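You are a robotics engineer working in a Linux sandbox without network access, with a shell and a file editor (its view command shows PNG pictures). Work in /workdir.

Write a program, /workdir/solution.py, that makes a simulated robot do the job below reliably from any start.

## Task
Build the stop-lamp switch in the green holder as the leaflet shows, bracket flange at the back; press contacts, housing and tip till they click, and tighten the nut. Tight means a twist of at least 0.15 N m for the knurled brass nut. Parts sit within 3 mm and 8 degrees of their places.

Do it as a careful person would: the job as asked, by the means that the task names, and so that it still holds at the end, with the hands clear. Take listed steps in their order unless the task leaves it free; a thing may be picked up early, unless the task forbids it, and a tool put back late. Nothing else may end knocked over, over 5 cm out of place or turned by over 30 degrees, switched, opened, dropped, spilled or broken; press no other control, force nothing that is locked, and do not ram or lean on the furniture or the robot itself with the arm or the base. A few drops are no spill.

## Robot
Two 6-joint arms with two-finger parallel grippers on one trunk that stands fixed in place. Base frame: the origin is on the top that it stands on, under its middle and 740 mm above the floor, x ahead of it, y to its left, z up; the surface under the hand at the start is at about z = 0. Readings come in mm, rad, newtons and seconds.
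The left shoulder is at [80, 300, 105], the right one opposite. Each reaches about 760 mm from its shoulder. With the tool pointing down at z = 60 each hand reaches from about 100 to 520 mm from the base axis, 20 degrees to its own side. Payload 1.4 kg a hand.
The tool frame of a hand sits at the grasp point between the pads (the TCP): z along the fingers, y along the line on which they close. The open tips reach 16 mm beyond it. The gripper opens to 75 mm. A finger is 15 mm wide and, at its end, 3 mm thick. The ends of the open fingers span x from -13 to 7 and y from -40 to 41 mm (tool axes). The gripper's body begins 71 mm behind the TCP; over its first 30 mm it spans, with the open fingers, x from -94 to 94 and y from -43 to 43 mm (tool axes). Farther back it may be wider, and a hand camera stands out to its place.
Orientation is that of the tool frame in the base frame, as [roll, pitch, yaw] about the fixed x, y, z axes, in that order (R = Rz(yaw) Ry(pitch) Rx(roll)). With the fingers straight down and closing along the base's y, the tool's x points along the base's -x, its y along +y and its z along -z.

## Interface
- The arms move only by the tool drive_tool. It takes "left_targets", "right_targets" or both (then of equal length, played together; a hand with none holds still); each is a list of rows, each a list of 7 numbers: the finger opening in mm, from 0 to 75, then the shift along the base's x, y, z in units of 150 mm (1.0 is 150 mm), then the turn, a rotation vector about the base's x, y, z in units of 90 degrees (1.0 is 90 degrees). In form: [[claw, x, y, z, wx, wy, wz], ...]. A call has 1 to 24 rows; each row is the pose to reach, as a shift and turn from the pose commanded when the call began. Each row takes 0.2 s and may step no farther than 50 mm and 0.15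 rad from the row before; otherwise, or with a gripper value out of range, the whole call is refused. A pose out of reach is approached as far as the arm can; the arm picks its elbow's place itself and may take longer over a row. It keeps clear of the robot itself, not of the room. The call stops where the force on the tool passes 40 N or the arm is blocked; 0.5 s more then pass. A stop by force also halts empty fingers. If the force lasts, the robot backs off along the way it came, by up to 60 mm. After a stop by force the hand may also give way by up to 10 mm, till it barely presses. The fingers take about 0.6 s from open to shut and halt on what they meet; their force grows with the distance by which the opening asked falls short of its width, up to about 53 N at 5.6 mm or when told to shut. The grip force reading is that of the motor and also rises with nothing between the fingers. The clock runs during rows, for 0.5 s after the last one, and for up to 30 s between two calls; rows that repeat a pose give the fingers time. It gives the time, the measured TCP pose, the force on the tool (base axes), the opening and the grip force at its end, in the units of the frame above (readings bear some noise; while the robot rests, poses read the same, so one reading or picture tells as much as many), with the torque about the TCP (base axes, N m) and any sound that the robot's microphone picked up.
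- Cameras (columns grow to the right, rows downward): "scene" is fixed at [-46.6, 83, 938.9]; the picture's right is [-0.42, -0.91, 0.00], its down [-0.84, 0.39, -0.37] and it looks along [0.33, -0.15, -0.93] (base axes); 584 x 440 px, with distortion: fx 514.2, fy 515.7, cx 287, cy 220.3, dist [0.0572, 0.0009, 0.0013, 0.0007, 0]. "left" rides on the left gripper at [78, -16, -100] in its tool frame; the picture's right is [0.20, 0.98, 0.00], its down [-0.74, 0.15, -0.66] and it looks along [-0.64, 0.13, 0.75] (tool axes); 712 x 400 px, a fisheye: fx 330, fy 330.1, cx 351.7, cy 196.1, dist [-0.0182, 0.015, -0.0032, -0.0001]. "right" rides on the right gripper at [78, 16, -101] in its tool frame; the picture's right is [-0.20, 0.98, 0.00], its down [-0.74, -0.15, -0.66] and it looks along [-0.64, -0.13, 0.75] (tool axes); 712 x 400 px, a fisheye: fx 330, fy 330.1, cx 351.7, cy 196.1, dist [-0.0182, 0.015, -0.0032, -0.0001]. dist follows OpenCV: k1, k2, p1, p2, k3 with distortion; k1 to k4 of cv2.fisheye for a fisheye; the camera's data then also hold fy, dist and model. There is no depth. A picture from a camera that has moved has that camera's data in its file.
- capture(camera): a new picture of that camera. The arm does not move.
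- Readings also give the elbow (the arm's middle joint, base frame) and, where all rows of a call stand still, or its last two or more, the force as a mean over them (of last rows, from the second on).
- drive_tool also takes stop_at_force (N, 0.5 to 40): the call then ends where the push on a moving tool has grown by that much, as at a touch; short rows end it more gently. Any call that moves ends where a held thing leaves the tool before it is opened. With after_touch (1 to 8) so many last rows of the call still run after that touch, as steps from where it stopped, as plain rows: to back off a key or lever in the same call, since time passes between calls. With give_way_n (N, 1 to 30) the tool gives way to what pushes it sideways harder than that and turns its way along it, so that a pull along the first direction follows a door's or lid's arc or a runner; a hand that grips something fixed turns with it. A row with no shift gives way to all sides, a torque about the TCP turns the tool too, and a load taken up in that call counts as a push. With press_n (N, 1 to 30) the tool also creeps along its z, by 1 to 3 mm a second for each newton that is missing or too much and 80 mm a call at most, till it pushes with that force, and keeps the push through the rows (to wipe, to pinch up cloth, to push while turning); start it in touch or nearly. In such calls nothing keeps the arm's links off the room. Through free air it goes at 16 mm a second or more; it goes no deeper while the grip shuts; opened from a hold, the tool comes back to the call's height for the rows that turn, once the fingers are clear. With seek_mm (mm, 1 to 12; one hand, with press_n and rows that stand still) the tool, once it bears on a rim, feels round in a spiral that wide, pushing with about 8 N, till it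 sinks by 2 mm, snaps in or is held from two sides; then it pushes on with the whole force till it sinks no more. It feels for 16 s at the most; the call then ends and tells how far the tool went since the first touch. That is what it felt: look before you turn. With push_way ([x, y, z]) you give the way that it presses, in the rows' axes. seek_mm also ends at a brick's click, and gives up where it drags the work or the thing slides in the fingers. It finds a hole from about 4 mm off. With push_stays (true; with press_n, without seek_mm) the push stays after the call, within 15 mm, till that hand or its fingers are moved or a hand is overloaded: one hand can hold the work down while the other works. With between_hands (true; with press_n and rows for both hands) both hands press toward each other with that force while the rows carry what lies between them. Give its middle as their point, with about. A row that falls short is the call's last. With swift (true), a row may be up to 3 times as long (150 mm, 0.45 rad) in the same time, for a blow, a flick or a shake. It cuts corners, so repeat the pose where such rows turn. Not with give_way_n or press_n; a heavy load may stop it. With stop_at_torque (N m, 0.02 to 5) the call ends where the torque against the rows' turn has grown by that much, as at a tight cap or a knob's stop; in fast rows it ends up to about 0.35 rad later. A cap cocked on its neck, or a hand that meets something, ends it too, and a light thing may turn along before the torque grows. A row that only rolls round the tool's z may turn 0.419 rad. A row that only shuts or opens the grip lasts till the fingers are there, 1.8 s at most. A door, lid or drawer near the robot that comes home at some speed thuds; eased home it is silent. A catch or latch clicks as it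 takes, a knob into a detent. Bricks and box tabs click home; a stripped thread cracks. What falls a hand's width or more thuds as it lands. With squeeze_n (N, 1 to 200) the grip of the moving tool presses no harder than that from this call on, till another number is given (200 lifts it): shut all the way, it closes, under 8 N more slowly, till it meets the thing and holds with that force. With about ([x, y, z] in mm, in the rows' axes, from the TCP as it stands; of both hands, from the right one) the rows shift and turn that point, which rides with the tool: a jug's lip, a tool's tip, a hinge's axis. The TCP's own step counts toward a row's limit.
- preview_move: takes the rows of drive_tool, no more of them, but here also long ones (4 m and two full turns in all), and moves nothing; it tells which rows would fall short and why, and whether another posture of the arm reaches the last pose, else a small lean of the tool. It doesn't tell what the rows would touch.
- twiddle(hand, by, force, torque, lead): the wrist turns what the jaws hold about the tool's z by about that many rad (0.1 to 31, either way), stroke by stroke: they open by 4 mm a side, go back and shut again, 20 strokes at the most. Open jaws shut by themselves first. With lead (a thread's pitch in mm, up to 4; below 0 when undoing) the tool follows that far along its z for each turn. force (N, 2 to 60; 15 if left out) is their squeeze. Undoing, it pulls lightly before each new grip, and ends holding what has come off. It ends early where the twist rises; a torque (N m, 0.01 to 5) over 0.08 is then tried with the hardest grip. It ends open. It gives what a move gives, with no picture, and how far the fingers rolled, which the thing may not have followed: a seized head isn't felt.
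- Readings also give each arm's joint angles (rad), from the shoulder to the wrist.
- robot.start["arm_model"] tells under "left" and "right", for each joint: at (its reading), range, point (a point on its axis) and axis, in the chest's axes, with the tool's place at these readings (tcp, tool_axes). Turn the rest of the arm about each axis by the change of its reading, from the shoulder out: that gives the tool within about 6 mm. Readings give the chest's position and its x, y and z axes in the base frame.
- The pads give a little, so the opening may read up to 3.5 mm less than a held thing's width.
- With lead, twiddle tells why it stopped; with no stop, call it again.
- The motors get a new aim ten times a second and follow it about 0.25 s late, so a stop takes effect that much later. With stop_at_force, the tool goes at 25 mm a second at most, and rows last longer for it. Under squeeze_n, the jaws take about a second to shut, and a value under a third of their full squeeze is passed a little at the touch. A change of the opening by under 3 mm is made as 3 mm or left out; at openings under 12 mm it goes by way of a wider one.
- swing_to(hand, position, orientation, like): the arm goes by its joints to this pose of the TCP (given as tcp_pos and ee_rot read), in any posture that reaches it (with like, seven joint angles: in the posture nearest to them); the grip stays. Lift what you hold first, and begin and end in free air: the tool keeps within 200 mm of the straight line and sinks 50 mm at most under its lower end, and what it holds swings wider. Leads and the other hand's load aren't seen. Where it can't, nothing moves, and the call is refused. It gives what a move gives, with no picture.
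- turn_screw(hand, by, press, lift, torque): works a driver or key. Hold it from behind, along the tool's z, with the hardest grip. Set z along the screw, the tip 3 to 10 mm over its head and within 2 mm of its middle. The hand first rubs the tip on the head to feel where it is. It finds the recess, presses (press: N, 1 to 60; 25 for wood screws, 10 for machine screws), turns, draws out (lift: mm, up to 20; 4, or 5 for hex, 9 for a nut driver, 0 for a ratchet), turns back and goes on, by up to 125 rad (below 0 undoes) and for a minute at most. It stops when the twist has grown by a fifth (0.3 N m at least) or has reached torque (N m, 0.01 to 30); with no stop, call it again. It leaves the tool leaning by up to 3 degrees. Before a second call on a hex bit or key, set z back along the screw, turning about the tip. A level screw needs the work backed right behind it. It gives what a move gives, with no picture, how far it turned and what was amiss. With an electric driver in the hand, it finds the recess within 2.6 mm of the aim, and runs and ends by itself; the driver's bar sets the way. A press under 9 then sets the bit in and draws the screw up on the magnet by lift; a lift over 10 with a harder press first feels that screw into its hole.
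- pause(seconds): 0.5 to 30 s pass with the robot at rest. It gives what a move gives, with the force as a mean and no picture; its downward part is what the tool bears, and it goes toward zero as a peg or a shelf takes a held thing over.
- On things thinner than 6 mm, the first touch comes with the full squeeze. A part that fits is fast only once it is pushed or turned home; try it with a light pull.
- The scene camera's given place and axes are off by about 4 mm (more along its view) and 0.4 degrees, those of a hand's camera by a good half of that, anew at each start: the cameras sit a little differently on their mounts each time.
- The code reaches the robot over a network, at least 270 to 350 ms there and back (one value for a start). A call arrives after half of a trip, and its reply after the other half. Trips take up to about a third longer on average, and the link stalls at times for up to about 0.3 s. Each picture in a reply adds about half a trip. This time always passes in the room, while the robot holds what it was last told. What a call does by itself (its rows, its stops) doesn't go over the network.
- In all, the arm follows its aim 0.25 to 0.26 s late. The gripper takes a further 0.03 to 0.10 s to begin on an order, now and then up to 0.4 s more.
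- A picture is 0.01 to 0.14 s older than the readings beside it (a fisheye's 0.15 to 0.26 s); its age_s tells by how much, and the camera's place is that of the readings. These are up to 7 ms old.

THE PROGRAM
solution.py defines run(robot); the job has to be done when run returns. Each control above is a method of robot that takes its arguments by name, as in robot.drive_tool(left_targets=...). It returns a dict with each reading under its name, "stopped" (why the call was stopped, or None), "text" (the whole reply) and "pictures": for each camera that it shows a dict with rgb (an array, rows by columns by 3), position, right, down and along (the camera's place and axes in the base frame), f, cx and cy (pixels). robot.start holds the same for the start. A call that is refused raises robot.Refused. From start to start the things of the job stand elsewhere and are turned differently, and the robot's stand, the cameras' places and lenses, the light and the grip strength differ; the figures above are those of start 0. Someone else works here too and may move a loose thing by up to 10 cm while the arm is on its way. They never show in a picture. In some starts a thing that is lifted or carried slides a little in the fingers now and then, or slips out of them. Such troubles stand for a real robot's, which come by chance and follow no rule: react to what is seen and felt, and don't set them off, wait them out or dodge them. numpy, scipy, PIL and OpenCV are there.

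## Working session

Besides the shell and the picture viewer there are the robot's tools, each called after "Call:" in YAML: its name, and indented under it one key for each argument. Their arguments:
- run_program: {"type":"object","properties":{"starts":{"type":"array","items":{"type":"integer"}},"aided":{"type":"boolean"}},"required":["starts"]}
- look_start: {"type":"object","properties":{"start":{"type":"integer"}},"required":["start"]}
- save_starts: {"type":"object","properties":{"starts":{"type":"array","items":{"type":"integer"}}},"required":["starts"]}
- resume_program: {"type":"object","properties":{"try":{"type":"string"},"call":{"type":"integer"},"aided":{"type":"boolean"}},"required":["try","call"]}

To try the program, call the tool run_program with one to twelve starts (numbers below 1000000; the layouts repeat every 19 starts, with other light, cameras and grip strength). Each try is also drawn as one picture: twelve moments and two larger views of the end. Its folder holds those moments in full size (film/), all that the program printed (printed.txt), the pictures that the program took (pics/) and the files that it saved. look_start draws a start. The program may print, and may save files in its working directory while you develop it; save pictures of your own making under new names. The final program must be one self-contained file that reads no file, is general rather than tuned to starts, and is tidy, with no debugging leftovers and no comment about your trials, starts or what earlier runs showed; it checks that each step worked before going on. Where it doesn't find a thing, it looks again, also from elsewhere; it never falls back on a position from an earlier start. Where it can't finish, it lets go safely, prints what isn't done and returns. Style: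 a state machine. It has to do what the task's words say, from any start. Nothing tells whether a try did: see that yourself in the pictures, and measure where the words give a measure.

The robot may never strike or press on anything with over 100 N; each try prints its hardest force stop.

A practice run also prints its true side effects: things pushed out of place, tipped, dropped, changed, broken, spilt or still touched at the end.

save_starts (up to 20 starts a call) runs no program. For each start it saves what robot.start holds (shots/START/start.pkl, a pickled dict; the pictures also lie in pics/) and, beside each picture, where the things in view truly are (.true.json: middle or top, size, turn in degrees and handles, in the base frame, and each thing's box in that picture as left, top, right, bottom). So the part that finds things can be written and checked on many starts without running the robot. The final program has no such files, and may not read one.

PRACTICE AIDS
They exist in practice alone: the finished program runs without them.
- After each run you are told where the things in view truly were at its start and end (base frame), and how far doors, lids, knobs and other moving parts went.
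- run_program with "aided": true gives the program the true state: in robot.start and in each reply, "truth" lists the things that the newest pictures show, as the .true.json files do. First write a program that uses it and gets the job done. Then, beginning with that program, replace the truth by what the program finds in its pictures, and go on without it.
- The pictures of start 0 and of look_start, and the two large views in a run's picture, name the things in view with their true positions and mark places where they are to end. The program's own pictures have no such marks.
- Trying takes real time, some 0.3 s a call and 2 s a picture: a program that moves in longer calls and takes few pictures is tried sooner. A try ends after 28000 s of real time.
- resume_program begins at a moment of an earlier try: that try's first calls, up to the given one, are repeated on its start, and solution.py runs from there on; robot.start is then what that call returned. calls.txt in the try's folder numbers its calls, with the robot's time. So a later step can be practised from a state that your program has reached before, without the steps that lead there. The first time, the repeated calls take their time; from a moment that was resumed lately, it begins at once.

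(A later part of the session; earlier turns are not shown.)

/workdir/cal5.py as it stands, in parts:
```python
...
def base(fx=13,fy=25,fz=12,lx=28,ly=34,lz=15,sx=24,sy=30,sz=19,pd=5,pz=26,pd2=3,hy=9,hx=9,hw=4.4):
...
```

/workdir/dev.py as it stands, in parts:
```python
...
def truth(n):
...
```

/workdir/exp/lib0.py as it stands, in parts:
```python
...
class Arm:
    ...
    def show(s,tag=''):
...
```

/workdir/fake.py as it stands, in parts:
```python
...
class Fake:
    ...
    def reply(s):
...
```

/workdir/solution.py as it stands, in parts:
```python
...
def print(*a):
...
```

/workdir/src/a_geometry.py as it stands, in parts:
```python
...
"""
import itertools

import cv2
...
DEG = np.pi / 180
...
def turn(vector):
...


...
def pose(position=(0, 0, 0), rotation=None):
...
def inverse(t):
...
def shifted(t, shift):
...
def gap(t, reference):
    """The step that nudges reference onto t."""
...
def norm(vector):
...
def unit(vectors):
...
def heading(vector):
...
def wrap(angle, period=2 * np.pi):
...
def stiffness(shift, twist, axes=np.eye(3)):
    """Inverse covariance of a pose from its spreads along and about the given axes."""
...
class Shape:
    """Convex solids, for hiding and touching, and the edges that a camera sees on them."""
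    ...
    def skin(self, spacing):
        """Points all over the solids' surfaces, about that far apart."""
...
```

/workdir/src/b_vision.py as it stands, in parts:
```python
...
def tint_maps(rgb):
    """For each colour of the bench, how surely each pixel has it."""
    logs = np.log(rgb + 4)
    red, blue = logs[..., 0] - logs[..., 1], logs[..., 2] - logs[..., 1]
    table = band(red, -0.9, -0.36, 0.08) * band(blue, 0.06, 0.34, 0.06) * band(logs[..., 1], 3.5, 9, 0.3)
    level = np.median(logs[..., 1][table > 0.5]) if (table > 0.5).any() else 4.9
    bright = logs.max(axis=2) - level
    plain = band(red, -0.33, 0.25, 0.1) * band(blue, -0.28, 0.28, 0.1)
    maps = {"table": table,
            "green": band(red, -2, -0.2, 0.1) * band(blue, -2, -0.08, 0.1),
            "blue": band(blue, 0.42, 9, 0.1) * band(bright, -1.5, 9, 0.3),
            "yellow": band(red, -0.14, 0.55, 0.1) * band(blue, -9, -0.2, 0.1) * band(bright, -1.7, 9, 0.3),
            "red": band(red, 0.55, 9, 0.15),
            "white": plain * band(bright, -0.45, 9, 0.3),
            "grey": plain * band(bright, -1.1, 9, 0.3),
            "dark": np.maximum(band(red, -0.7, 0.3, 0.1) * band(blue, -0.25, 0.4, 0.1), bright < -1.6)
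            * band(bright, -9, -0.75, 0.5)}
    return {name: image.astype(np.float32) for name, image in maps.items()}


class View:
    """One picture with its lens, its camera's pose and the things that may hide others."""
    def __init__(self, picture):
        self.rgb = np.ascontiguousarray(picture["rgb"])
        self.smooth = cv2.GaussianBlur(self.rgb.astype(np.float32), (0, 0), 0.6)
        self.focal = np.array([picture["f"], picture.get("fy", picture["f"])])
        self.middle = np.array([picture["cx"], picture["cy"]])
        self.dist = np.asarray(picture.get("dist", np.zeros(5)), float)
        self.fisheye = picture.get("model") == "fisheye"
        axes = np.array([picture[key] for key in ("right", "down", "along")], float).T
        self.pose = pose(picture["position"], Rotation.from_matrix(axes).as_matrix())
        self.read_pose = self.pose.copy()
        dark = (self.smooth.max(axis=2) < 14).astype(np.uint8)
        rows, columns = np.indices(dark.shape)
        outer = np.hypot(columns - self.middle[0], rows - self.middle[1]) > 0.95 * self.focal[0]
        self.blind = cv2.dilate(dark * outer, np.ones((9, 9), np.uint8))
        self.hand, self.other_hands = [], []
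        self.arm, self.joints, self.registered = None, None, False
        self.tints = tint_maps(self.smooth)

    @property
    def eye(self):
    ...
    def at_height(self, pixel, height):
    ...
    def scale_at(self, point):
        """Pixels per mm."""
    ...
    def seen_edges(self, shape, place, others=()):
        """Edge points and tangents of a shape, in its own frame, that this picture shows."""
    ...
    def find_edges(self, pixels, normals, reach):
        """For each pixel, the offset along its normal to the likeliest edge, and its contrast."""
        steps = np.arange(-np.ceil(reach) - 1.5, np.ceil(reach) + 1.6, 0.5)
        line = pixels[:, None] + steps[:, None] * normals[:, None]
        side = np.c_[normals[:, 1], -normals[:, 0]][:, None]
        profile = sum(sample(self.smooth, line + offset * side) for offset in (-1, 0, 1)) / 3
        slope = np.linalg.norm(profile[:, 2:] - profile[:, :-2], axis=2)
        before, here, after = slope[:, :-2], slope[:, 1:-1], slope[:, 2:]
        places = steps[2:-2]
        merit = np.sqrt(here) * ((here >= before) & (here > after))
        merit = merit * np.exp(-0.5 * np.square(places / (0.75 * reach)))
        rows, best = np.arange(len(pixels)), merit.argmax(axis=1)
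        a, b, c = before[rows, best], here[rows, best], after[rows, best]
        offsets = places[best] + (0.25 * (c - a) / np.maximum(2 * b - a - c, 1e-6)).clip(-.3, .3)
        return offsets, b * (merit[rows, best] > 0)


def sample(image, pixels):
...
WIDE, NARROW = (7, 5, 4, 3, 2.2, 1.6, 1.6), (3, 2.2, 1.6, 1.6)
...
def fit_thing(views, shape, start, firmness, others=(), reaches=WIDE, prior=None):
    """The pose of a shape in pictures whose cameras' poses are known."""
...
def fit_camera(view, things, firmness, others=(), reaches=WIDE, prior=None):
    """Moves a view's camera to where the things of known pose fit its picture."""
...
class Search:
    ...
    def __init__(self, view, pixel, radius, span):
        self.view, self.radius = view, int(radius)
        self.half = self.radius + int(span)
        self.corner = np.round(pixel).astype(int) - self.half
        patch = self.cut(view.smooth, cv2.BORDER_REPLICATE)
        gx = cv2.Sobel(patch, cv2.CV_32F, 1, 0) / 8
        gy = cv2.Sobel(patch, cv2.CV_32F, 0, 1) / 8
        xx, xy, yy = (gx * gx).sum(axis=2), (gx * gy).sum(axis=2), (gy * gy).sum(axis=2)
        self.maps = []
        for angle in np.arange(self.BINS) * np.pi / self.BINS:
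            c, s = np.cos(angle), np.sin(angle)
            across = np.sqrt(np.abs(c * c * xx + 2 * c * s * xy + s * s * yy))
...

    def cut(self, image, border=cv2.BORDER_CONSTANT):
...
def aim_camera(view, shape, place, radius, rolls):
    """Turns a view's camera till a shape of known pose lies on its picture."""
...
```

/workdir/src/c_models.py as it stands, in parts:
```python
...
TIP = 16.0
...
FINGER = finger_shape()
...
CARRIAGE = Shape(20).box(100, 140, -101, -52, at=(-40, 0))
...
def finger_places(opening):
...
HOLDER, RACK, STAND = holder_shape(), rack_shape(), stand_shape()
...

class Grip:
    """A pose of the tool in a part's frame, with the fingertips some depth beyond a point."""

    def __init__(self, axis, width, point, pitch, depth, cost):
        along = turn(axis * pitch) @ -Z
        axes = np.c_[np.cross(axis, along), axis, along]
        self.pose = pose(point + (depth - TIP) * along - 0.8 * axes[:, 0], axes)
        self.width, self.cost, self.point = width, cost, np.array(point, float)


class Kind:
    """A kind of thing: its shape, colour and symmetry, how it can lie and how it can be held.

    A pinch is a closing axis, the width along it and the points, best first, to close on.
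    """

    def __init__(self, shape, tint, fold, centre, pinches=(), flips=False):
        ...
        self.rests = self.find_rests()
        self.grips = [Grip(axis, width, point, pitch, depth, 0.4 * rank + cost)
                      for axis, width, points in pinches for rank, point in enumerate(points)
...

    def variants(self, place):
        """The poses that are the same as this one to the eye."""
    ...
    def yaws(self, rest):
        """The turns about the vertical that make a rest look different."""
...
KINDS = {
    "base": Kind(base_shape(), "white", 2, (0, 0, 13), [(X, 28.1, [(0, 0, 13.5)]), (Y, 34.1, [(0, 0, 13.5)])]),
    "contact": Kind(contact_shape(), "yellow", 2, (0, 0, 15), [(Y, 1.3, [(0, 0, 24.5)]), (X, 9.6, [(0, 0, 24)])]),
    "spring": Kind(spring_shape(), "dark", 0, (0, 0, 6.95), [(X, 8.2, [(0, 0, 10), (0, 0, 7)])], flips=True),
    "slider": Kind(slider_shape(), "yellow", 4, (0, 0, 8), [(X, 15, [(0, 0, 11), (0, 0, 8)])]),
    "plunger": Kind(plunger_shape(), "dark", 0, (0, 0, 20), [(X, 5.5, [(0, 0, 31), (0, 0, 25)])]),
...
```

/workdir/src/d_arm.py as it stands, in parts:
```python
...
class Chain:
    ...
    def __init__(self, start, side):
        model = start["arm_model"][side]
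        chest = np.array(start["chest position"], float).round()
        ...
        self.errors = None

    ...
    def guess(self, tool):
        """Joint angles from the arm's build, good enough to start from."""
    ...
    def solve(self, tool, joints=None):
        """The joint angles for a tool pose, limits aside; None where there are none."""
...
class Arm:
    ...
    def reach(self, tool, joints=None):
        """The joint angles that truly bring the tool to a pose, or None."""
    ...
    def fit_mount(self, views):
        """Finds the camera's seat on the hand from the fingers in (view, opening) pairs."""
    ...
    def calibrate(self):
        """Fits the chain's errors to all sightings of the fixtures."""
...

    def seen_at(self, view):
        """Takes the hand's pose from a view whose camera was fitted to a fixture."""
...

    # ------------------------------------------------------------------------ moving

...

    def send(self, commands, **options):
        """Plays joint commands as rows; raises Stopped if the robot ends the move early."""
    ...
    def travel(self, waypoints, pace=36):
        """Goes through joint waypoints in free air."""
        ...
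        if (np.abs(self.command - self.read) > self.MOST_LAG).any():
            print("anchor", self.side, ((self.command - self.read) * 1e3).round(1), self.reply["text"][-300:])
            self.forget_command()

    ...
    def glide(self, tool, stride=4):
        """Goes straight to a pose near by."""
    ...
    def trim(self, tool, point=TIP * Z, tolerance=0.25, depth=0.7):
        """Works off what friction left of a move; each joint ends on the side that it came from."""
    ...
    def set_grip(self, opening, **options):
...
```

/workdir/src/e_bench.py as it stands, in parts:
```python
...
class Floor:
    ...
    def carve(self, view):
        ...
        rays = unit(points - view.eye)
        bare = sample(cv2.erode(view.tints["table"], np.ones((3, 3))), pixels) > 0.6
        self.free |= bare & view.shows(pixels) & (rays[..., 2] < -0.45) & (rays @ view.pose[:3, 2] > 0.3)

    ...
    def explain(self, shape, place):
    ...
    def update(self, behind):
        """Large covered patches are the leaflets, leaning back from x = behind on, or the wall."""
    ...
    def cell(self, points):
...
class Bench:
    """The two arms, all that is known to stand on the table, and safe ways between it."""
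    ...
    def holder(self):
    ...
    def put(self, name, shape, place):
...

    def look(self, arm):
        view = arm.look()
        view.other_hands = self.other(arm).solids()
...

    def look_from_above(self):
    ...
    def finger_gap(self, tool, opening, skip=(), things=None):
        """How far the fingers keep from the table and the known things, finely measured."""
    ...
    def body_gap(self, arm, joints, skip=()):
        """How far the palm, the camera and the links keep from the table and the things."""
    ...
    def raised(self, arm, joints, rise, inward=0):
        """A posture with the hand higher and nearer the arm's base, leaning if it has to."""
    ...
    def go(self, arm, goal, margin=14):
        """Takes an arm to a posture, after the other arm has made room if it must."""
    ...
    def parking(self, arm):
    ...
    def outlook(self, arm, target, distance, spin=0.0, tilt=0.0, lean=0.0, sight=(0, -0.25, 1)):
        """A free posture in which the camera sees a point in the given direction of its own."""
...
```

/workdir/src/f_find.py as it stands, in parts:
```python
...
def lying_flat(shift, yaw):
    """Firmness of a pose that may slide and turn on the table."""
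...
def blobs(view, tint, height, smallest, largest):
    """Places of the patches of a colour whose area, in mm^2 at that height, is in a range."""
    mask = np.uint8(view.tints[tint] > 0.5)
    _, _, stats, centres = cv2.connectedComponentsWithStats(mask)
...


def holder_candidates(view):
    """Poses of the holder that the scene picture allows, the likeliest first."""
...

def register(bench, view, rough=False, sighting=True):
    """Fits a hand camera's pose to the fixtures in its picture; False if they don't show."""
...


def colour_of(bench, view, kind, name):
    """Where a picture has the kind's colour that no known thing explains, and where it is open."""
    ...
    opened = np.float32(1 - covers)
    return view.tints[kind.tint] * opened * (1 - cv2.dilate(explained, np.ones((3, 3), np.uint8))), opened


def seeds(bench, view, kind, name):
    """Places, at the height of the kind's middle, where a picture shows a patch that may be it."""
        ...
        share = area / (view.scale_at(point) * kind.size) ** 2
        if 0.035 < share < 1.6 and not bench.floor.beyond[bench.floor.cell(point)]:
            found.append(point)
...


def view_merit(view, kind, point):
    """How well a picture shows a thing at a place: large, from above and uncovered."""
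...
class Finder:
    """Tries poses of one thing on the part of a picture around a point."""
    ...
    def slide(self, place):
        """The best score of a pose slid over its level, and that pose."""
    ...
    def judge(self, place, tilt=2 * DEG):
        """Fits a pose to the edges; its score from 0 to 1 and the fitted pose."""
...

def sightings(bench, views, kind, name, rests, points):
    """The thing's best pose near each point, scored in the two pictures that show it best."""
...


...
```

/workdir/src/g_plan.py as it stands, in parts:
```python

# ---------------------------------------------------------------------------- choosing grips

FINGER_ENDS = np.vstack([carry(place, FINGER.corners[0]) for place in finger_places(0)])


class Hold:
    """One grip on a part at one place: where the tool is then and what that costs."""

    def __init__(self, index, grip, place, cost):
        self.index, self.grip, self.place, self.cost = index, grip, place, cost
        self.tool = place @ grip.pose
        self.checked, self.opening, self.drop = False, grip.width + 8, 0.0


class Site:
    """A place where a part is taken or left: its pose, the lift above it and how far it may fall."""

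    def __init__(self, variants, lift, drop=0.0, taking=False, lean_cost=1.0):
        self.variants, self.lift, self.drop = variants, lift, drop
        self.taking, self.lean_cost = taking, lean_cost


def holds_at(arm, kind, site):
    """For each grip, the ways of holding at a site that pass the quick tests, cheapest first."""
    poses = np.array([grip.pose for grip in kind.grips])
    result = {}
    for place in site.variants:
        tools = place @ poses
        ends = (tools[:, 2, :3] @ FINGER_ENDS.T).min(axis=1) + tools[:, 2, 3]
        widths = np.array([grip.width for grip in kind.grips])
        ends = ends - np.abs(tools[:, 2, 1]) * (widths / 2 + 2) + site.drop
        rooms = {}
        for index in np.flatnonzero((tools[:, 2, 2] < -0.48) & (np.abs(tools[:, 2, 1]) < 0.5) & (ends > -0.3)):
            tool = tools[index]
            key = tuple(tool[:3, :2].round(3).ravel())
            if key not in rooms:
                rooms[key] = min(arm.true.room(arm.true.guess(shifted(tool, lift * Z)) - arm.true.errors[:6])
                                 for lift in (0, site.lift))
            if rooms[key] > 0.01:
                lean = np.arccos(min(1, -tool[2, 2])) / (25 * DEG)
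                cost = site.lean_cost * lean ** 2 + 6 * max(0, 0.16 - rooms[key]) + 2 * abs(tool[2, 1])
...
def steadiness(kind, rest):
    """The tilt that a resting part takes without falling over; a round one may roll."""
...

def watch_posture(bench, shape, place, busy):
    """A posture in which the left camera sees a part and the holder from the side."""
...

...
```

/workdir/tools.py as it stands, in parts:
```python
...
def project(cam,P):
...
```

View /workdir/v/a.png

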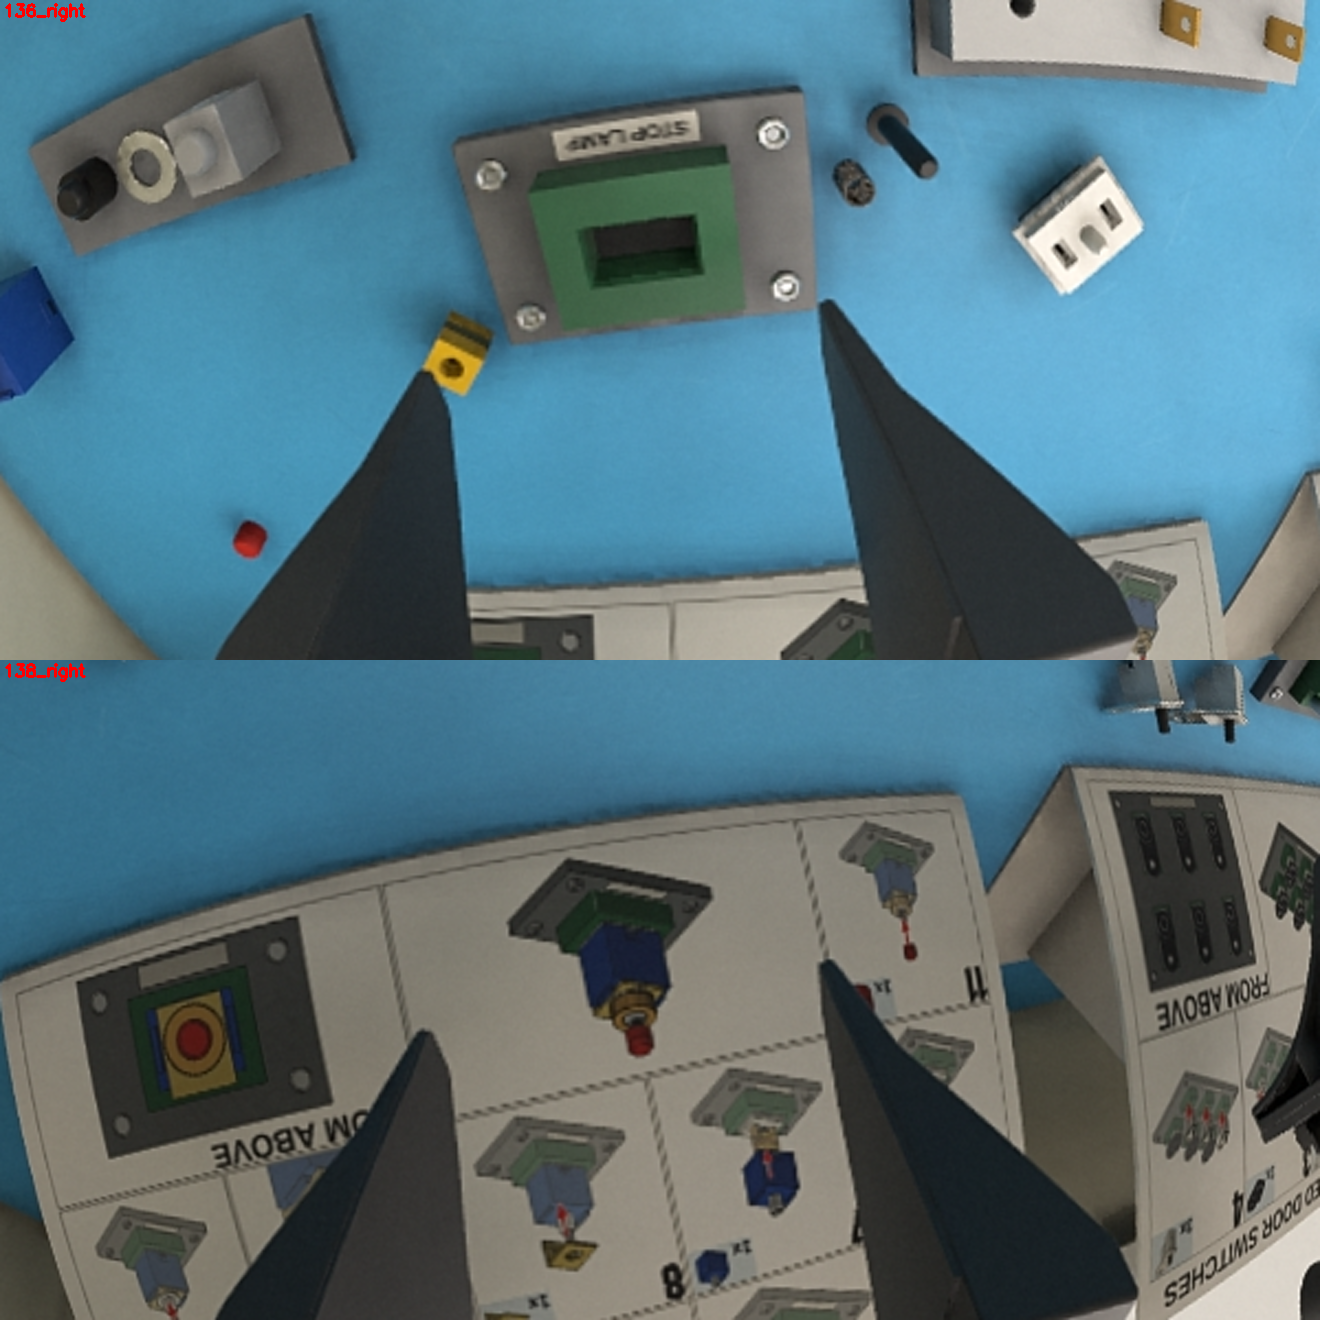

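```bash
cd /workdir && cat > t2.py <<'EOF'
from dev import *
names=['base','spring','slider','plunger','housing','bracket','washer','nut','tip']
for n in range(19):
    T=truth(n);s=''
    for k in names:
        if k in T:
            t=T[k];c=t['centre'];odd=t['tilt'] not in(0,) and not(k=='bracket' and t['tilt']==34) or (t['foot_top_z'][0]>0 )
            s+=f" {k[:3]}({c[0]:.0f},{c[1]:.0f}"+(f" t{t['tilt']} z{t['foot_top_z'][0]:.0f}" if odd else '')+')'
        else: s+=f' {k[:3]}?'
    print(n,s)
for k,K in KINDS.items(): print(k,len(K.grips),[(np.round(r[2,:3],2).tolist(),round(float(steadiness(K,r)),2)) for r in K.rests] if K.grips else '')
EOF
python3 t2.py
```

```text
0  bas(326,42) spr(312,-24) sli(349,-142) plu(297,-14) hou(300,-320) bra(216,-108) was(265,-223 t0 z5) nut(157,-307) tip(428,-273)
1  bas(363,-43) spr(358,44) sli(410,160) plu(309,-36 t0 z8) hou(247,-88) bra(106,-115) was(270,-228 t0 z5) nut(326,-176) tip(317,-325)
2  bas(392,-111) spr(425,156) sli(355,-7) plu(351,110) hou(260,-80) bra(211,-85) was(267,-226 t0 z5) nut(333,-313) tip(154,-129)
3  bas(186,-186) spr(255,-49) sli(213,143) plu(409,-145) hou(390,104) bra(321,13) was(261,-227 t0 z5) nut(314,-338) tip(334,101)
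4  bas(259,-76) spr(449,103) sli(339,132) plu(318,-292) hou(274,-378) bra(157,-112) was(263,-247 t0 z17) nut(350,-153) tip(375,8)
5  bas(337,-140) spr(325,17) sli(308,-311) plu(331,-229) hou(192,2) bra(240,-131) was(261,-213 t0 z5) nut(378,-209) tip(385,-381)
6  bas(345,119) spr(279,172) sli(76,24) plu(173,-118) hou(323,-260) bra(96,-122) was(213,-247 t0 z17) nut(278,-139) tip(267,-296)
7  bas(137,34) spr(370,-63) sli(363,79) plu(247,180) hou(246,-88) bra(165,-180) was(264,-210 t0 z5) nut(332,-282) tip(340,12)
8  bas(381,-145) spr(161,40) sli(238,-59) plu(277,-165 t0 z5) hou(313,-315) bra(128,-170) was(263,-246 t0 z17) nut(164,-72) tip(330,-257)
9  bas(243,171) spr(325,124) sli(177,44) plu(331,-12) hou(159,-251) bra(285,-192 t17 z0) was(263,-247 t0 z17) nut(416,-218) tip(346,70)
10  bas(137,-133) spr? sli(149,71) plu(405,-180) hou(170,-219) bra(319,-175) was(263,-247 t0 z17) nut(228,-126) tip(334,-249)
11  bas(179,-35) spr(414,-33) sli(177,38) plu(376,64) hou(346,-16) bra(118,-135) was(263,-247 t0 z17) nut(407,-72) tip(354,-215)
12  bas(412,-338) spr(354,-29) sli(321,-331) plu(231,70) hou(200,-88) bra(187,-355) was(266,-323 t0 z5) nut(368,-225) tip(324,-67)
13  bas(370,87) spr(192,-129) sli(289,144) plu(300,-49 t0 z8) hou(243,-92) bra(276,-321) was(266,-222 t0 z5) nut(155,-100) tip(194,48)
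14  bas(196,-19) spr(311,-238) sli(368,-140) plu(222,-242) hou(365,-252) bra(266,-135 t26 z-13) was(270,-228 t0 z5) nut(386,9) tip(332,-170)
15  bas(322,72) spr(281,-27) sli(276,-119) plu(188,-45) hou(361,-6) bra(250,-350) was(255,-215 t0 z5) nut(322,-384) tip(177,-168)
16  bas(215,-68) spr(375,-129) sli(367,161) plu(182,-196) hou(360,-338) bra(156,-122) was(263,-247 t0 z17) nut(333,-165) tip(346,-231)
17  bas(74,91) spr(193,-121) sli(325,88) plu(254,107) hou(302,-8) bra(103,-116) was(210,-213 t0 z5) nut(252,-348) tip(316,-138)
18  bas(181,17) spr(328,25) sli(215,-53) plu(420,-226) hou(337,-345) bra(100,-88) was(263,-247 t0 z17) nut(358,-218) tip(343,73)
base 288 [([0.0, 0.0, 1.0], 0.48), ([0.84, 0.0, 0.54], 0.55), ([0.0, 0.93, 0.36], 0.32), ([0.0, 1.0, 0.0], 0.06), ([1.0, 0.0, 0.0], 0.07), ([-0.91, 0.0, -0.41], 0.04), ([-0.65, 0.0, -0.76], 0.43), ([-0.0, 0.56, -0.83], 0.38), ([0.0, 0.0, -1.0], 0.1)]
contact 288 [([0.0, 0.0, 1.0], 0.04), ([1.0, 0.0, 0.1], 0.14), ([0.0, 1.0, 0.0], 7.12), ([0.0, 0.0, -1.0], 0.05)]
spring 288 [([0.0, 0.0, 1.0], 0.6), ([-0.98, 0.2, 0.0], 0.86)]
slider 288 [([0.0, 0.0, 1.0], 0.94), ([0.0, 1.0, 0.0], 1.0), ([0.0, 0.0, -1.0], 0.95)]
plunger 288 [([0.0, 0.0, 1.0], 0.11), ([-0.55, 0.83, -0.08], 0.67), ([0.0, 0.0, -1.0], 0.08)]
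housing 288 [([0.0, 0.0, 1.0], 0.64), ([0.0, 1.0, 0.0], 0.76), ([-1.0, 0.0, 0.0], 0.91), ([-0.0, 0.8, -0.6], -0.0), ([0.0, 0.0, -1.0], 0.16)]
bracket 864 [([0.56, 0.0, 0.83], 1.36), ([0.0, 1.0, 0.0], 0.42), ([-1.0, 0.0, 0.0], 0.56), ([0.0, -1.0, 0.0], 0.42), ([0.0, 0.0, -1.0], 1.8)]
washer 144 [([0.0, 0.0, 1.0], 11.67), ([-0.98, 0.2, 0.0], 0.21)]
nut 288 [([0.0, 0.0, 1.0], 2.66), ([-0.56, 0.83, 0.0], 0.39)]
tip 288 [([0.0, 0.0, 1.0], 1.08), ([-0.98, 0.2, 0.0], 0.61), ([-0.15, 0.73, -0.67], 0.07), ([0.0, 0.0, -1.0], 0.98)]
rack 0 
stand 0 
```

```bash
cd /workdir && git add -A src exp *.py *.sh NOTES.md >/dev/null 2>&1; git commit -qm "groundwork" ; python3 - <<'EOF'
import re
def sub(f,a,b,c=1):
    s=open(f).read(); assert a in s,(f,a); open(f,'w').write(s.replace(a,b,c))
# --- views: small memory
sub('src/a_geometry.py','import itertools\n','import functools\nimport itertools\n')
sub('src/b_vision.py','''    return {name: image.astype(np.float32) for name, image in maps.items()}
''','''    return {name: np.uint8(255 * image) for name, image in maps.items()}


@functools.lru_cache(maxsize=4)
def smoothed(view):
    return cv2.GaussianBlur(view.rgb.astype(np.float32), (0, 0), 0.6)
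''')
sub('src/b_vision.py','''        self.smooth = cv2.GaussianBlur(self.rgb.astype(np.float32), (0, 0), 0.6)
''','')
sub('src/b_vision.py','''        self.read_pose = self.pose.copy()
        dark = (self.smooth.max''','''        dark = (smoothed(self).max''')
sub('src/b_vision.py','''        self.tints = tint_maps(self.smooth)

''','''        self.tints = tint_maps(smoothed(self))

    def tint(self, name):
        return self.tints[name] / np.float32(255)

''')
sub('src/b_vision.py','sample(self.smooth,','sample(smoothed(self),')
sub('src/b_vision.py','self.cut(view.smooth,','self.cut(smoothed(view),')
sub('src/e_bench.py','view.tints["table"]','view.tint("table")')
sub('src/f_find.py','view.tints[tint] >','view.tint(tint) >')
sub('src/f_find.py','view.tints[kind.tint] *','view.tint(kind.tint) *')
# --- register
s=open('src/f_find.py').read()
a=s.index('def register(');b=s.index('def colour_of')
s=s[:a]+'''def register(bench, view, names=("holder", "rack", "stand"), rough=False):
    """Fits a hand camera's pose to the fixtures in its picture; False if they don't show."""
    others = [thing for name, thing in bench.things.items() if name not in names] + bench.loads()
    fixtures = [bench.things[name] for name in names if name in bench.things]
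    counts = [len(view.seen_edges(*thing, others)[0]) * (norm(thing[1][:3, 3] - view.eye) < 330)
              for thing in fixtures]
    if sum(counts) < 70 and not rough:
        return False
    clearest = fixtures[int(np.argmax(counts))]
    fixtures = [thing for thing, count in zip(fixtures, counts) if count or rough]
    prior, fits = view.pose, []
    for depth, radius in ((0, 56), (-7, 56), (7, 56)) if rough else ((0, 0), (0, 16), (-3, 16), (3, 16)):
        view.pose = shifted(prior, depth * unit(clearest[1][:3, 3] - prior[:3, 3]))
        if radius:
            aim_camera(view, *clearest, radius, np.arange(-8, 9, 2) * DEG if rough else (0,))
        firmness = stiffness(12, 0.06) if rough else stiffness(2, 0.01)
        fits.append(fit_camera(view, fixtures, firmness, others, prior=None if rough else prior))
        if fits[-1].agreement > 0.78:
            break
    fit = max(fits, key=lambda f: f.agreement)
    view.registered = fit.agreement > 0.55 and fit.count > 70
    view.pose = fit.pose if view.registered else prior
    note("register", view.arm.side, len(fits), round(fit.agreement, 2), fit.count, show(gap(fit.pose, prior)))  # dev
    if view.registered:
        view.arm.learn(view, fit.information)
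    return view.registered


'''+s[b:]
open('src/f_find.py','w').write(s)
s=open('src/d_arm.py').read()
a=s.index('    def seen_at(');b=s.index('    # ------------------------------------------------------------------------ moving')
s=s[:a]+'''    def learn(self, view, information):
        """Takes the hand's pose from a view whose camera was fitted to the fixtures."""
        if all(np.abs(view.joints - sighting[0]).max() > 0.1 for sighting in self.sightings):
            self.sightings.append((view.joints, view.pose, information))
            self.calibrate()
        joints = self.true.solve(view.pose @ inverse(self.mount), self.joints)
        if joints is not None and np.array_equal(view.joints, self.read):
            self.bias = joints - self.read

'''+s[b:]
s=s.replace('''            print("anchor", self.side, ((self.command - self.read) * 1e3).round(1), self.reply["text"][-300:])
''','''            note("anchor", self.side, ((self.command - self.read) * 1e3).round(1), self.reply["text"][-300:])  # dev
''')
open('src/d_arm.py','w').write(s)
sub('src/e_bench.py','''    def look(self, arm):
''','''    def loads(self):
        return [(self.held[arm.side][0], arm.tool @ self.held[arm.side][1])
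                for arm in (self.right, self.left) if arm.side in self.held]

    def look(self, arm):
''')
EOF
grep -n "text" runs/006_start0/calls.txt | head -3; tail -5 runs/006_start0/calls.txt | cut -c1-600; cat exp/e2.py | head -60
```

```text
173 283.9 s capture
174 285.6 s drive_tool
175 286.0 s capture
176 286.7 s preview_move
177 287.1 s preview_move
def run(robot):
    b, st = load_bench(robot, "/workdir/runs/005_start0/state.pkl"); b.ceiling = 0
    a = b.right; L = []; rng = np.random.default_rng(0)
    def rec(tag, look=True):
        r = dict(tag=tag, cmd=a.command.copy(), read=a.read.copy(), reply={k: v for k, v in a.reply.items() if k != "pictures"})
        if look:
            v = a.look(); ok = register(b, v, sighting=False)
            r.update(read2=a.told.solve(v.read_pose @ inverse(a.read_mount), a.read), tool=inverse(b.holder) @ v.pose @ inverse(a.mount),
                     vis=a.true.solve(v.pose @ inverse(a.mount), a.read), agree=v.fit.agreement, count=v.fit.count)
        L.append(r); pickle.dump(L, open("L.pkl", "wb"))
    a.set_grip(8)
    T = b.holder @ pose([0, 0, 66], FINGERS_DOWN); q = a.reach(T)
    b.go(a, a.reach(shifted(T, 25 * Z))); rec("arrive")
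    way = np.sign(a.reach(shifted(T, -5 * Z)) - q); print("way", way, a.reach(shifted(T, -5 * Z)) - q)
    def settle(end, ups=(1, 1, .6, .25, .08, 0, 0)):
        a.send([end - a.RUN_UP * way * s for s in ups])
    a.send(a.spread([q], 10) + [q])
    for k in range(6):
        a.send([q + rng.uniform(-1, 1, 6) * .025] * 3); rec("away", False)
        settle(q); rec("settle")
    for k in range(6):
        settle(q + np.linalg.solve(a.true.forward(q)[1], np.r_[rng.uniform(-1.5, 1.5, 3), 0, 0, 0])); rec("delta")
    for k in range(5):
        a.send([q + rng.uniform(-1, 1, 6) * .025] * 3); rec("away", False)
        a.send([q + a.RUN_UP * way * s * (-1) ** i for i, s in enumerate((1.2, 1, .85, .7, .58, .46, .36, .27, .19, .12, .06, 0)) for _ in range(1 + (i < 8))]); rec("dither")
    settle(q); rec("settle")
    for z in (62, 58, 54, 50, 46):
        g = a.reach(b.holder @ pose([0, 0, z], FINGERS_DOWN)); a.send(a.spread([g], 2) + [g]); rec("down")
    a.set_grip(0)
    g = a.reach(b.holder @ pose([-14.5, 0, 46], FINGERS_DOWN)); settle(g); rec("over")
    for z in (42, 40, 39, 38, 37, 36, 34, 32, 30, 27, 24, 21, 18):
        g = a.reach(b.holder @ pose([-14.5, 0, z], FINGERS_DOWN)); ok = a.send(a.spread([g], 1) + [g, g]); rec("press")
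        if not ok or a.force[2] > 30: break
    g = a.reach(b.holder @ pose([-14.5, 0, 50], FINGERS_DOWN)); a.send(a.spread([g], 5) + [g]); rec("up")
    g2 = a.reach(b.holder @ pose([-14.5, 0, 30], FINGERS_DOWN)); a.send(a.spread([g2], 2), stop_at_force=8); rec("stop8"); print(a.reply["text"])
    c = a.command.copy()
    a.send([c] * 2); rec("still")
    a.send(a.spread([g], 5) + [g]); rec("up")
    g3 = a.reach(b.holder @ pose([-14.5, 0, 41], FINGERS_DOWN)); settle(g3); rec("over")
    a.send([g3] * 20, press_n=20); rec("press_n"); print(a.reply["text"])
    a.send([a.command] * 2); rec("still")
    a.send(a.spread([g], 5) + [g]); rec("up")
    print(robot.preview_move(right_targets=[[10, 0, 0, .2, 0, 0, 0], [10, 0, 0, 1.5, 0, 0, 0]]))
    print(robot.preview_move(right_targets=[[10, -1.6, .3, 0, 0, 0, 0], [10, -2, .5, 0, 0, 0, 0]]))bash: git: command not found
```

```bash
cd /workdir && mkdir -p bak && cp -r src bak/src_01 && python3 - <<'EOF'
s=open('src/g_plan.py').read()
w=s[s.index('def watch_posture'):]
new='''

# ---------------------------------------------------------------------------- choosing grips

FINGER_ENDS = np.vstack([carry(place, FINGER.corners[0]) for place in finger_places(0)])
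STOPOVER_COST = 5.0


class Site:
    """A pose in which a part is taken or left, the lift above it and how far it may fall."""

    def __init__(self, name, kind, place, lift, drop=0.0, taking=False, lean_cost=1.0):
        self.name, self.kind, self.place = name, kind, place
        self.lift, self.drop, self.taking, self.lean_cost = lift, drop, taking, lean_cost
        self.onward = 0.0

    def holds(self, arm, grips):
        """For each grip, the ways of holding here that pass the quick tests, cheapest first."""
        poses = np.array([grip.pose for grip in grips])
        widths = np.array([grip.width for grip in grips])
        result = {}
        for place in self.kind.variants(self.place):
            tools, rooms = place @ poses, {}
            ends = (tools[:, 2, :3] @ FINGER_ENDS.T).min(axis=1) + tools[:, 2, 3]
            ends = ends - np.abs(tools[:, 2, 1]) * (widths / 2 + 2) + self.drop
            for index in np.flatnonzero((tools[:, 2, 2] < -0.48) & (np.abs(tools[:, 2, 1]) < 0.5) & (ends > -0.3)):
                tool = tools[index]
                key = tuple(tool[:3, :2].round(3).ravel())
                if key not in rooms:
                    rooms[key] = min(arm.true.room(arm.true.guess(shifted(tool, lift * Z)) - arm.true.errors[:6])
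                                     for lift in (0, self.lift))
                if rooms[key] > 0.01:
                    lean = np.arccos(min(1, -tool[2, 2])) / (25 * DEG)
                    cost = self.lean_cost * lean ** 2 + 6 * max(0, 0.16 - rooms[key]) + 2 * abs(tool[2, 1])
                    result.setdefault(grips[index], []).append(Hold(self, arm, grips[index], place, cost))
        return {grip: sorted(holds, key=lambda hold: hold.cost) for grip, holds in result.items()}


class Hold:
    """One grip on a part at one site: where the tool is then and what that costs."""

    def __init__(self, site, arm, grip, place, cost):
        self.site, self.arm, self.grip, self.place, self.cost = site, arm, grip, place, cost
        self.tool = place @ grip.pose
        self.twin = inverse(site.place) @ place
        self.checked, self.opening, self.drop = False, grip.width + 8, 0.0

    def check(self, bench):
        """Adds what tight room costs; infinite where the hand doesn't fit."""
        site, width, skip = self.site, self.grip.width, (self.site.name,)
        self.checked, plain, self.cost = True, self.cost, np.inf
        postures = [self.arm.reach(shifted(self.tool, lift * Z)) for lift in (0, site.lift / 2, site.lift)]
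        if any(joints is None for joints in postures):
            return
        body = min(bench.body_gap(self.arm, joints, skip) for joints in postures)
        if body < 3 or (site.taking and bench.finger_gap(self.tool, width + 1.5, things=[(site.kind.shape, self.place)]) < 0):
            return
        flat = np.ptp(carry(self.place, site.kind.corners)[:, 2]) < 3
        spares, best = (9, 6, 4.5) if site.taking else (5, 3.6), np.inf
        for spare, drop in itertools.product(spares, np.linspace(0, site.drop, 4 if site.drop else 1)):
            extra = 0.25 * (spares[0] - spare) + 0.2 * drop
            if extra >= best:
                continue
            tool = shifted(self.tool, drop * Z)
            near = min(bench.finger_gap(tool, opening, skip) for opening in (width, width + spare))
            if near < (-0.3 if flat else 0.4):
                continue
            aside = min(bench.finger_gap(shifted(tool, lift * Z), width + spare, skip) for lift in (3, 8, 16))
            tips = np.vstack([carry(tool @ place, FINGER.skin(7)) for place in finger_places(width + spare)])
            unknown = bench.floor.distance(tips).min()
            extra += 0.4 * max(0, 1.5 - near) + 0.6 * max(0, 4 - aside) + 0.5 * max(0, 5 - unknown)
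            if aside > 0.4 and unknown > -3 and extra < best:
                best, self.opening, self.drop = extra, width + spare, drop
        self.cost = plain + best + 0.15 * max(0, 15 - body)


def cheapest(bench, choices, most=np.inf):
    """Of (cost, lists of holds) choices the cheapest, as its cost and one hold from each list."""
    def total(choice):
        return choice[0] + sum(holds[0].cost for holds in choice[1])

    for _ in range(1500):
        best = min(choices, key=total, default=None)
        if best is None or not total(best) < most:
            break
        unchecked = [holds for holds in best[1] if not holds[0].checked]
        if not unchecked:
            return total(best), [holds[0] for holds in best[1]]
        unchecked[-1][0].check(bench)
        unchecked[-1].sort(key=lambda hold: hold.cost)
    return np.inf, None


def cheapest_move(bench, arm, source, targets, most=np.inf):
    """The cheapest pair of holds, with the same grip, at the source and at one of the targets."""
    takes = source.holds(arm, source.kind.grips)
    choices = [(site.onward + grip.cost, [takes[grip], leaves]) for site in targets if takes
               for grip, leaves in site.holds(arm, list(takes)).items()]
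    return cheapest(bench, choices, most)


def free_spot(bench, arm, name, kind):
    """A bare place on the table where this hand leaves a part for the right hand."""
    spots = [np.array([x, y, 0.0]) for x in range(120, 420, 12) for y in range(-330, 100, 12)]

    def cost(spot):
        radius = norm((spot - bench.right.base)[:2])
        room = bench.room(np.array([spot + 3 * Z]), (name,), 90) - kind.size / 2
        stretch = max(0, norm((spot - arm.base)[:2]) - 380)
        return 3 * max(0, 55 - room) + 0.6 * abs(radius - 255) + stretch + 0.15 * norm(spot - bench.holder[:3, 3])

    return min(spots, key=cost)


def steadiness(kind, rest):
    """The tilt that a resting part takes without falling over; a round one may roll."""
    corners = carry(rest, kind.corners)
    feet = corners[corners[:, 2] < 0.25][:, :2]
    if kind.fold == 0 and abs(rest[2, 2]) < 0.5:
        return np.ptp(feet, axis=0).max() / kind.size
    margin = cv2.pointPolygonTest(cv2.convexHull(np.float32(feet)), (0.0, 0.0), True)
    return margin / carry(rest, kind.centre)[2]


def stopovers(bench, arm, seat):
    """Sites on the table from which a part gets to its seat, with the cost of the way on."""
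    name, kind = seat.name, seat.kind
    spot = free_spot(bench, arm, name, kind)
    sites = [Site(name, kind, pose(spot, turn(Z * yaw)) @ rest, 30, drop=1.0)
             for rest in kind.rests if steadiness(kind, rest) > 0.41 for yaw in kind.yaws(rest)[::2]]
    holds = {site: site.holds(bench.right, kind.grips) for site in sites}
    ahead = {grip: grip.cost + cheapest(bench, [(0, [ends])])[0]
             for grip, ends in seat.holds(bench.right, [g for g in kind.grips if g.cost < 0.85]).items()}
    for site in sites:
        site.onward = np.inf
    for _ in range(3):
        for site in sites:
            site.onward = min([site.onward] + [STOPOVER_COST + starts[0].cost + ahead[grip]
                                               for grip, starts in holds[site].items() if grip in ahead])
        ahead = {}
        for site in sites:
            for grip, ends in holds[site].items():
                ahead[grip] = min(ahead.get(grip, np.inf), grip.cost + ends[0].cost + site.onward)
    return [site for site in sites if np.isfinite(site.onward)]


'''
open('src/g_plan.py','w').write(new+w)

s=open('src/c_models.py').read()
a=s.index('class Grip:');b=s.index('class Kind:')
s=s[:a]+'''class Grip:
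    """A pose of the tool in a part's frame, and the part's width between the fingers."""

    def __init__(self, place, width, cost=0.0):
        self.pose, self.width, self.cost = place, width, cost


def pinch(axis, point, pitch, depth):
    """The pose of a tool that closes along an axis, with its tips some depth beyond a point."""
    along = turn(axis * pitch) @ -Z
    axes = np.c_[np.cross(axis, along), axis, along]
    return pose(point + (depth - TIP) * along - 0.8 * axes[:, 0], axes)


'''+s[b:]
s=s.replace("Grip(axis, width, point, pitch, depth, 0.4 * rank + cost)","Grip(pinch(axis, point, pitch, depth), width, 0.4 * rank + cost)")
open('src/c_models.py','w').write(s)
EOF
cat > src/h_setup.py <<'EOF'


# ---------------------------------------------------------------------------- getting ready

class Trouble(Exception):
    """A step could not be done."""


CALIBRATION_LOOKS = [(255, 0, 0, 0, 0), (230, 50, 0, 0, 0.3), (200, 95, 0, 0, 0), (205, 20, 20, 5, -0.4),
                     (205, -45, 0, 0, -0.3), (200, -95, 0, 0, 0), (205, -20, -18, 5, 0.4), (200, 0, 0, 22, 0)]


def fit_mounts(bench):
    """Draws both hands back and finds their cameras' seats from the open and the narrow fingers."""
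    for arm in (bench.right, bench.left):
        views = [(View(bench.robot.start["pictures"][arm.side]), arm.opening)]
        arm.grip = 14.0
        arm.travel([bench.parking(arm)])
        views.append((arm.look(), arm.opening))
        score = arm.fit_mount(views)
        note(arm.side, "mount", round(score, 2), arm.mount[:3, 3].round(2))  # dev


def calibrate(bench, arm):
    """Looks at the holder from many postures to learn the arm's errors; gives the pictures."""
    views = []
    for distance, spin, tilt, lean, aside in CALIBRATION_LOOKS:
        goal = bench.outlook(arm, carry(bench.holder, 15 * Z), distance, spin * DEG * arm.sign,
                             tilt * DEG, lean * DEG, (aside, -0.22, 1))
        if goal is not None and bench.go(arm, goal):
            view = bench.look(arm)
            if (len(arm.sightings) > 3 and register(bench, view)) or register(bench, view, rough=True):
                views.append(view)
    return views


def look_at(bench, arm, target, distance=225, spins=(0, 50, -50, 100)):
    """A picture of a place on the table, or None if the hand can't get a view of it."""
    for spin in spins:
        goal = bench.outlook(arm, target, distance, spin * DEG * arm.sign, sight=(0, -0.17, 1))
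        if goal is not None and bench.go(arm, goal):
            view = bench.look(arm)
            register(bench, view)
            return view
    return None


def sweep(bench, arm, shift=0):
    """Pictures of the arm's half of the table."""
    views = []
    for index, y in enumerate((-270, -140, -10) if arm is bench.right else (120, 250)):
        for x in (130, 260, 390)[::1 if index % 2 == 0 else -1]:
            target = np.array([x + shift, bench.holder[1, 3] + y - shift, 0])
            target[0] = max(target[0], arm.base[0] + np.sqrt(max(0, 160 ** 2 - (target[1] - arm.base[1]) ** 2)))
            spins = (60, 100, 0, -60) if x < 200 else (0, 50, -50, 100)
            views.append(look_at(bench, arm, target, spins=spins[::-1] if shift else spins))
    return [view for view in views if view is not None]
EOF
python3 - <<'EOF'
s=open('/workdir/src/f_find.py').read()
a=s.index('def sightings(')
s=s[:a]+'''def homes(bench, kind):
    """Poses on the fixtures that are made for a kind of part."""
    rack, stand = (bench.things.get(name, (None, None))[1] for name in ("rack", "stand"))
    places = {"contact": [(rack, (0, 4, 6)), (rack, (0, 42, 6))], "plunger": [(rack, (0, -37.3, 14.9))],
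              "washer": [(stand, (0, -32.3, 17))] + [(stand, (0, y, 4.9)) for y in (-12, -4, 4, 11)],
              "bracket": [(stand, (0, 31.6, 28))]}
    return [shifted(fixture, fixture[:3, :3] @ point) for key, entries in places.items() if KINDS[key] is kind
            for fixture, point in entries if fixture is not None]


def clusters(bench, views, kind, name):
    """One point for each place where the pictures show the kind's colour."""
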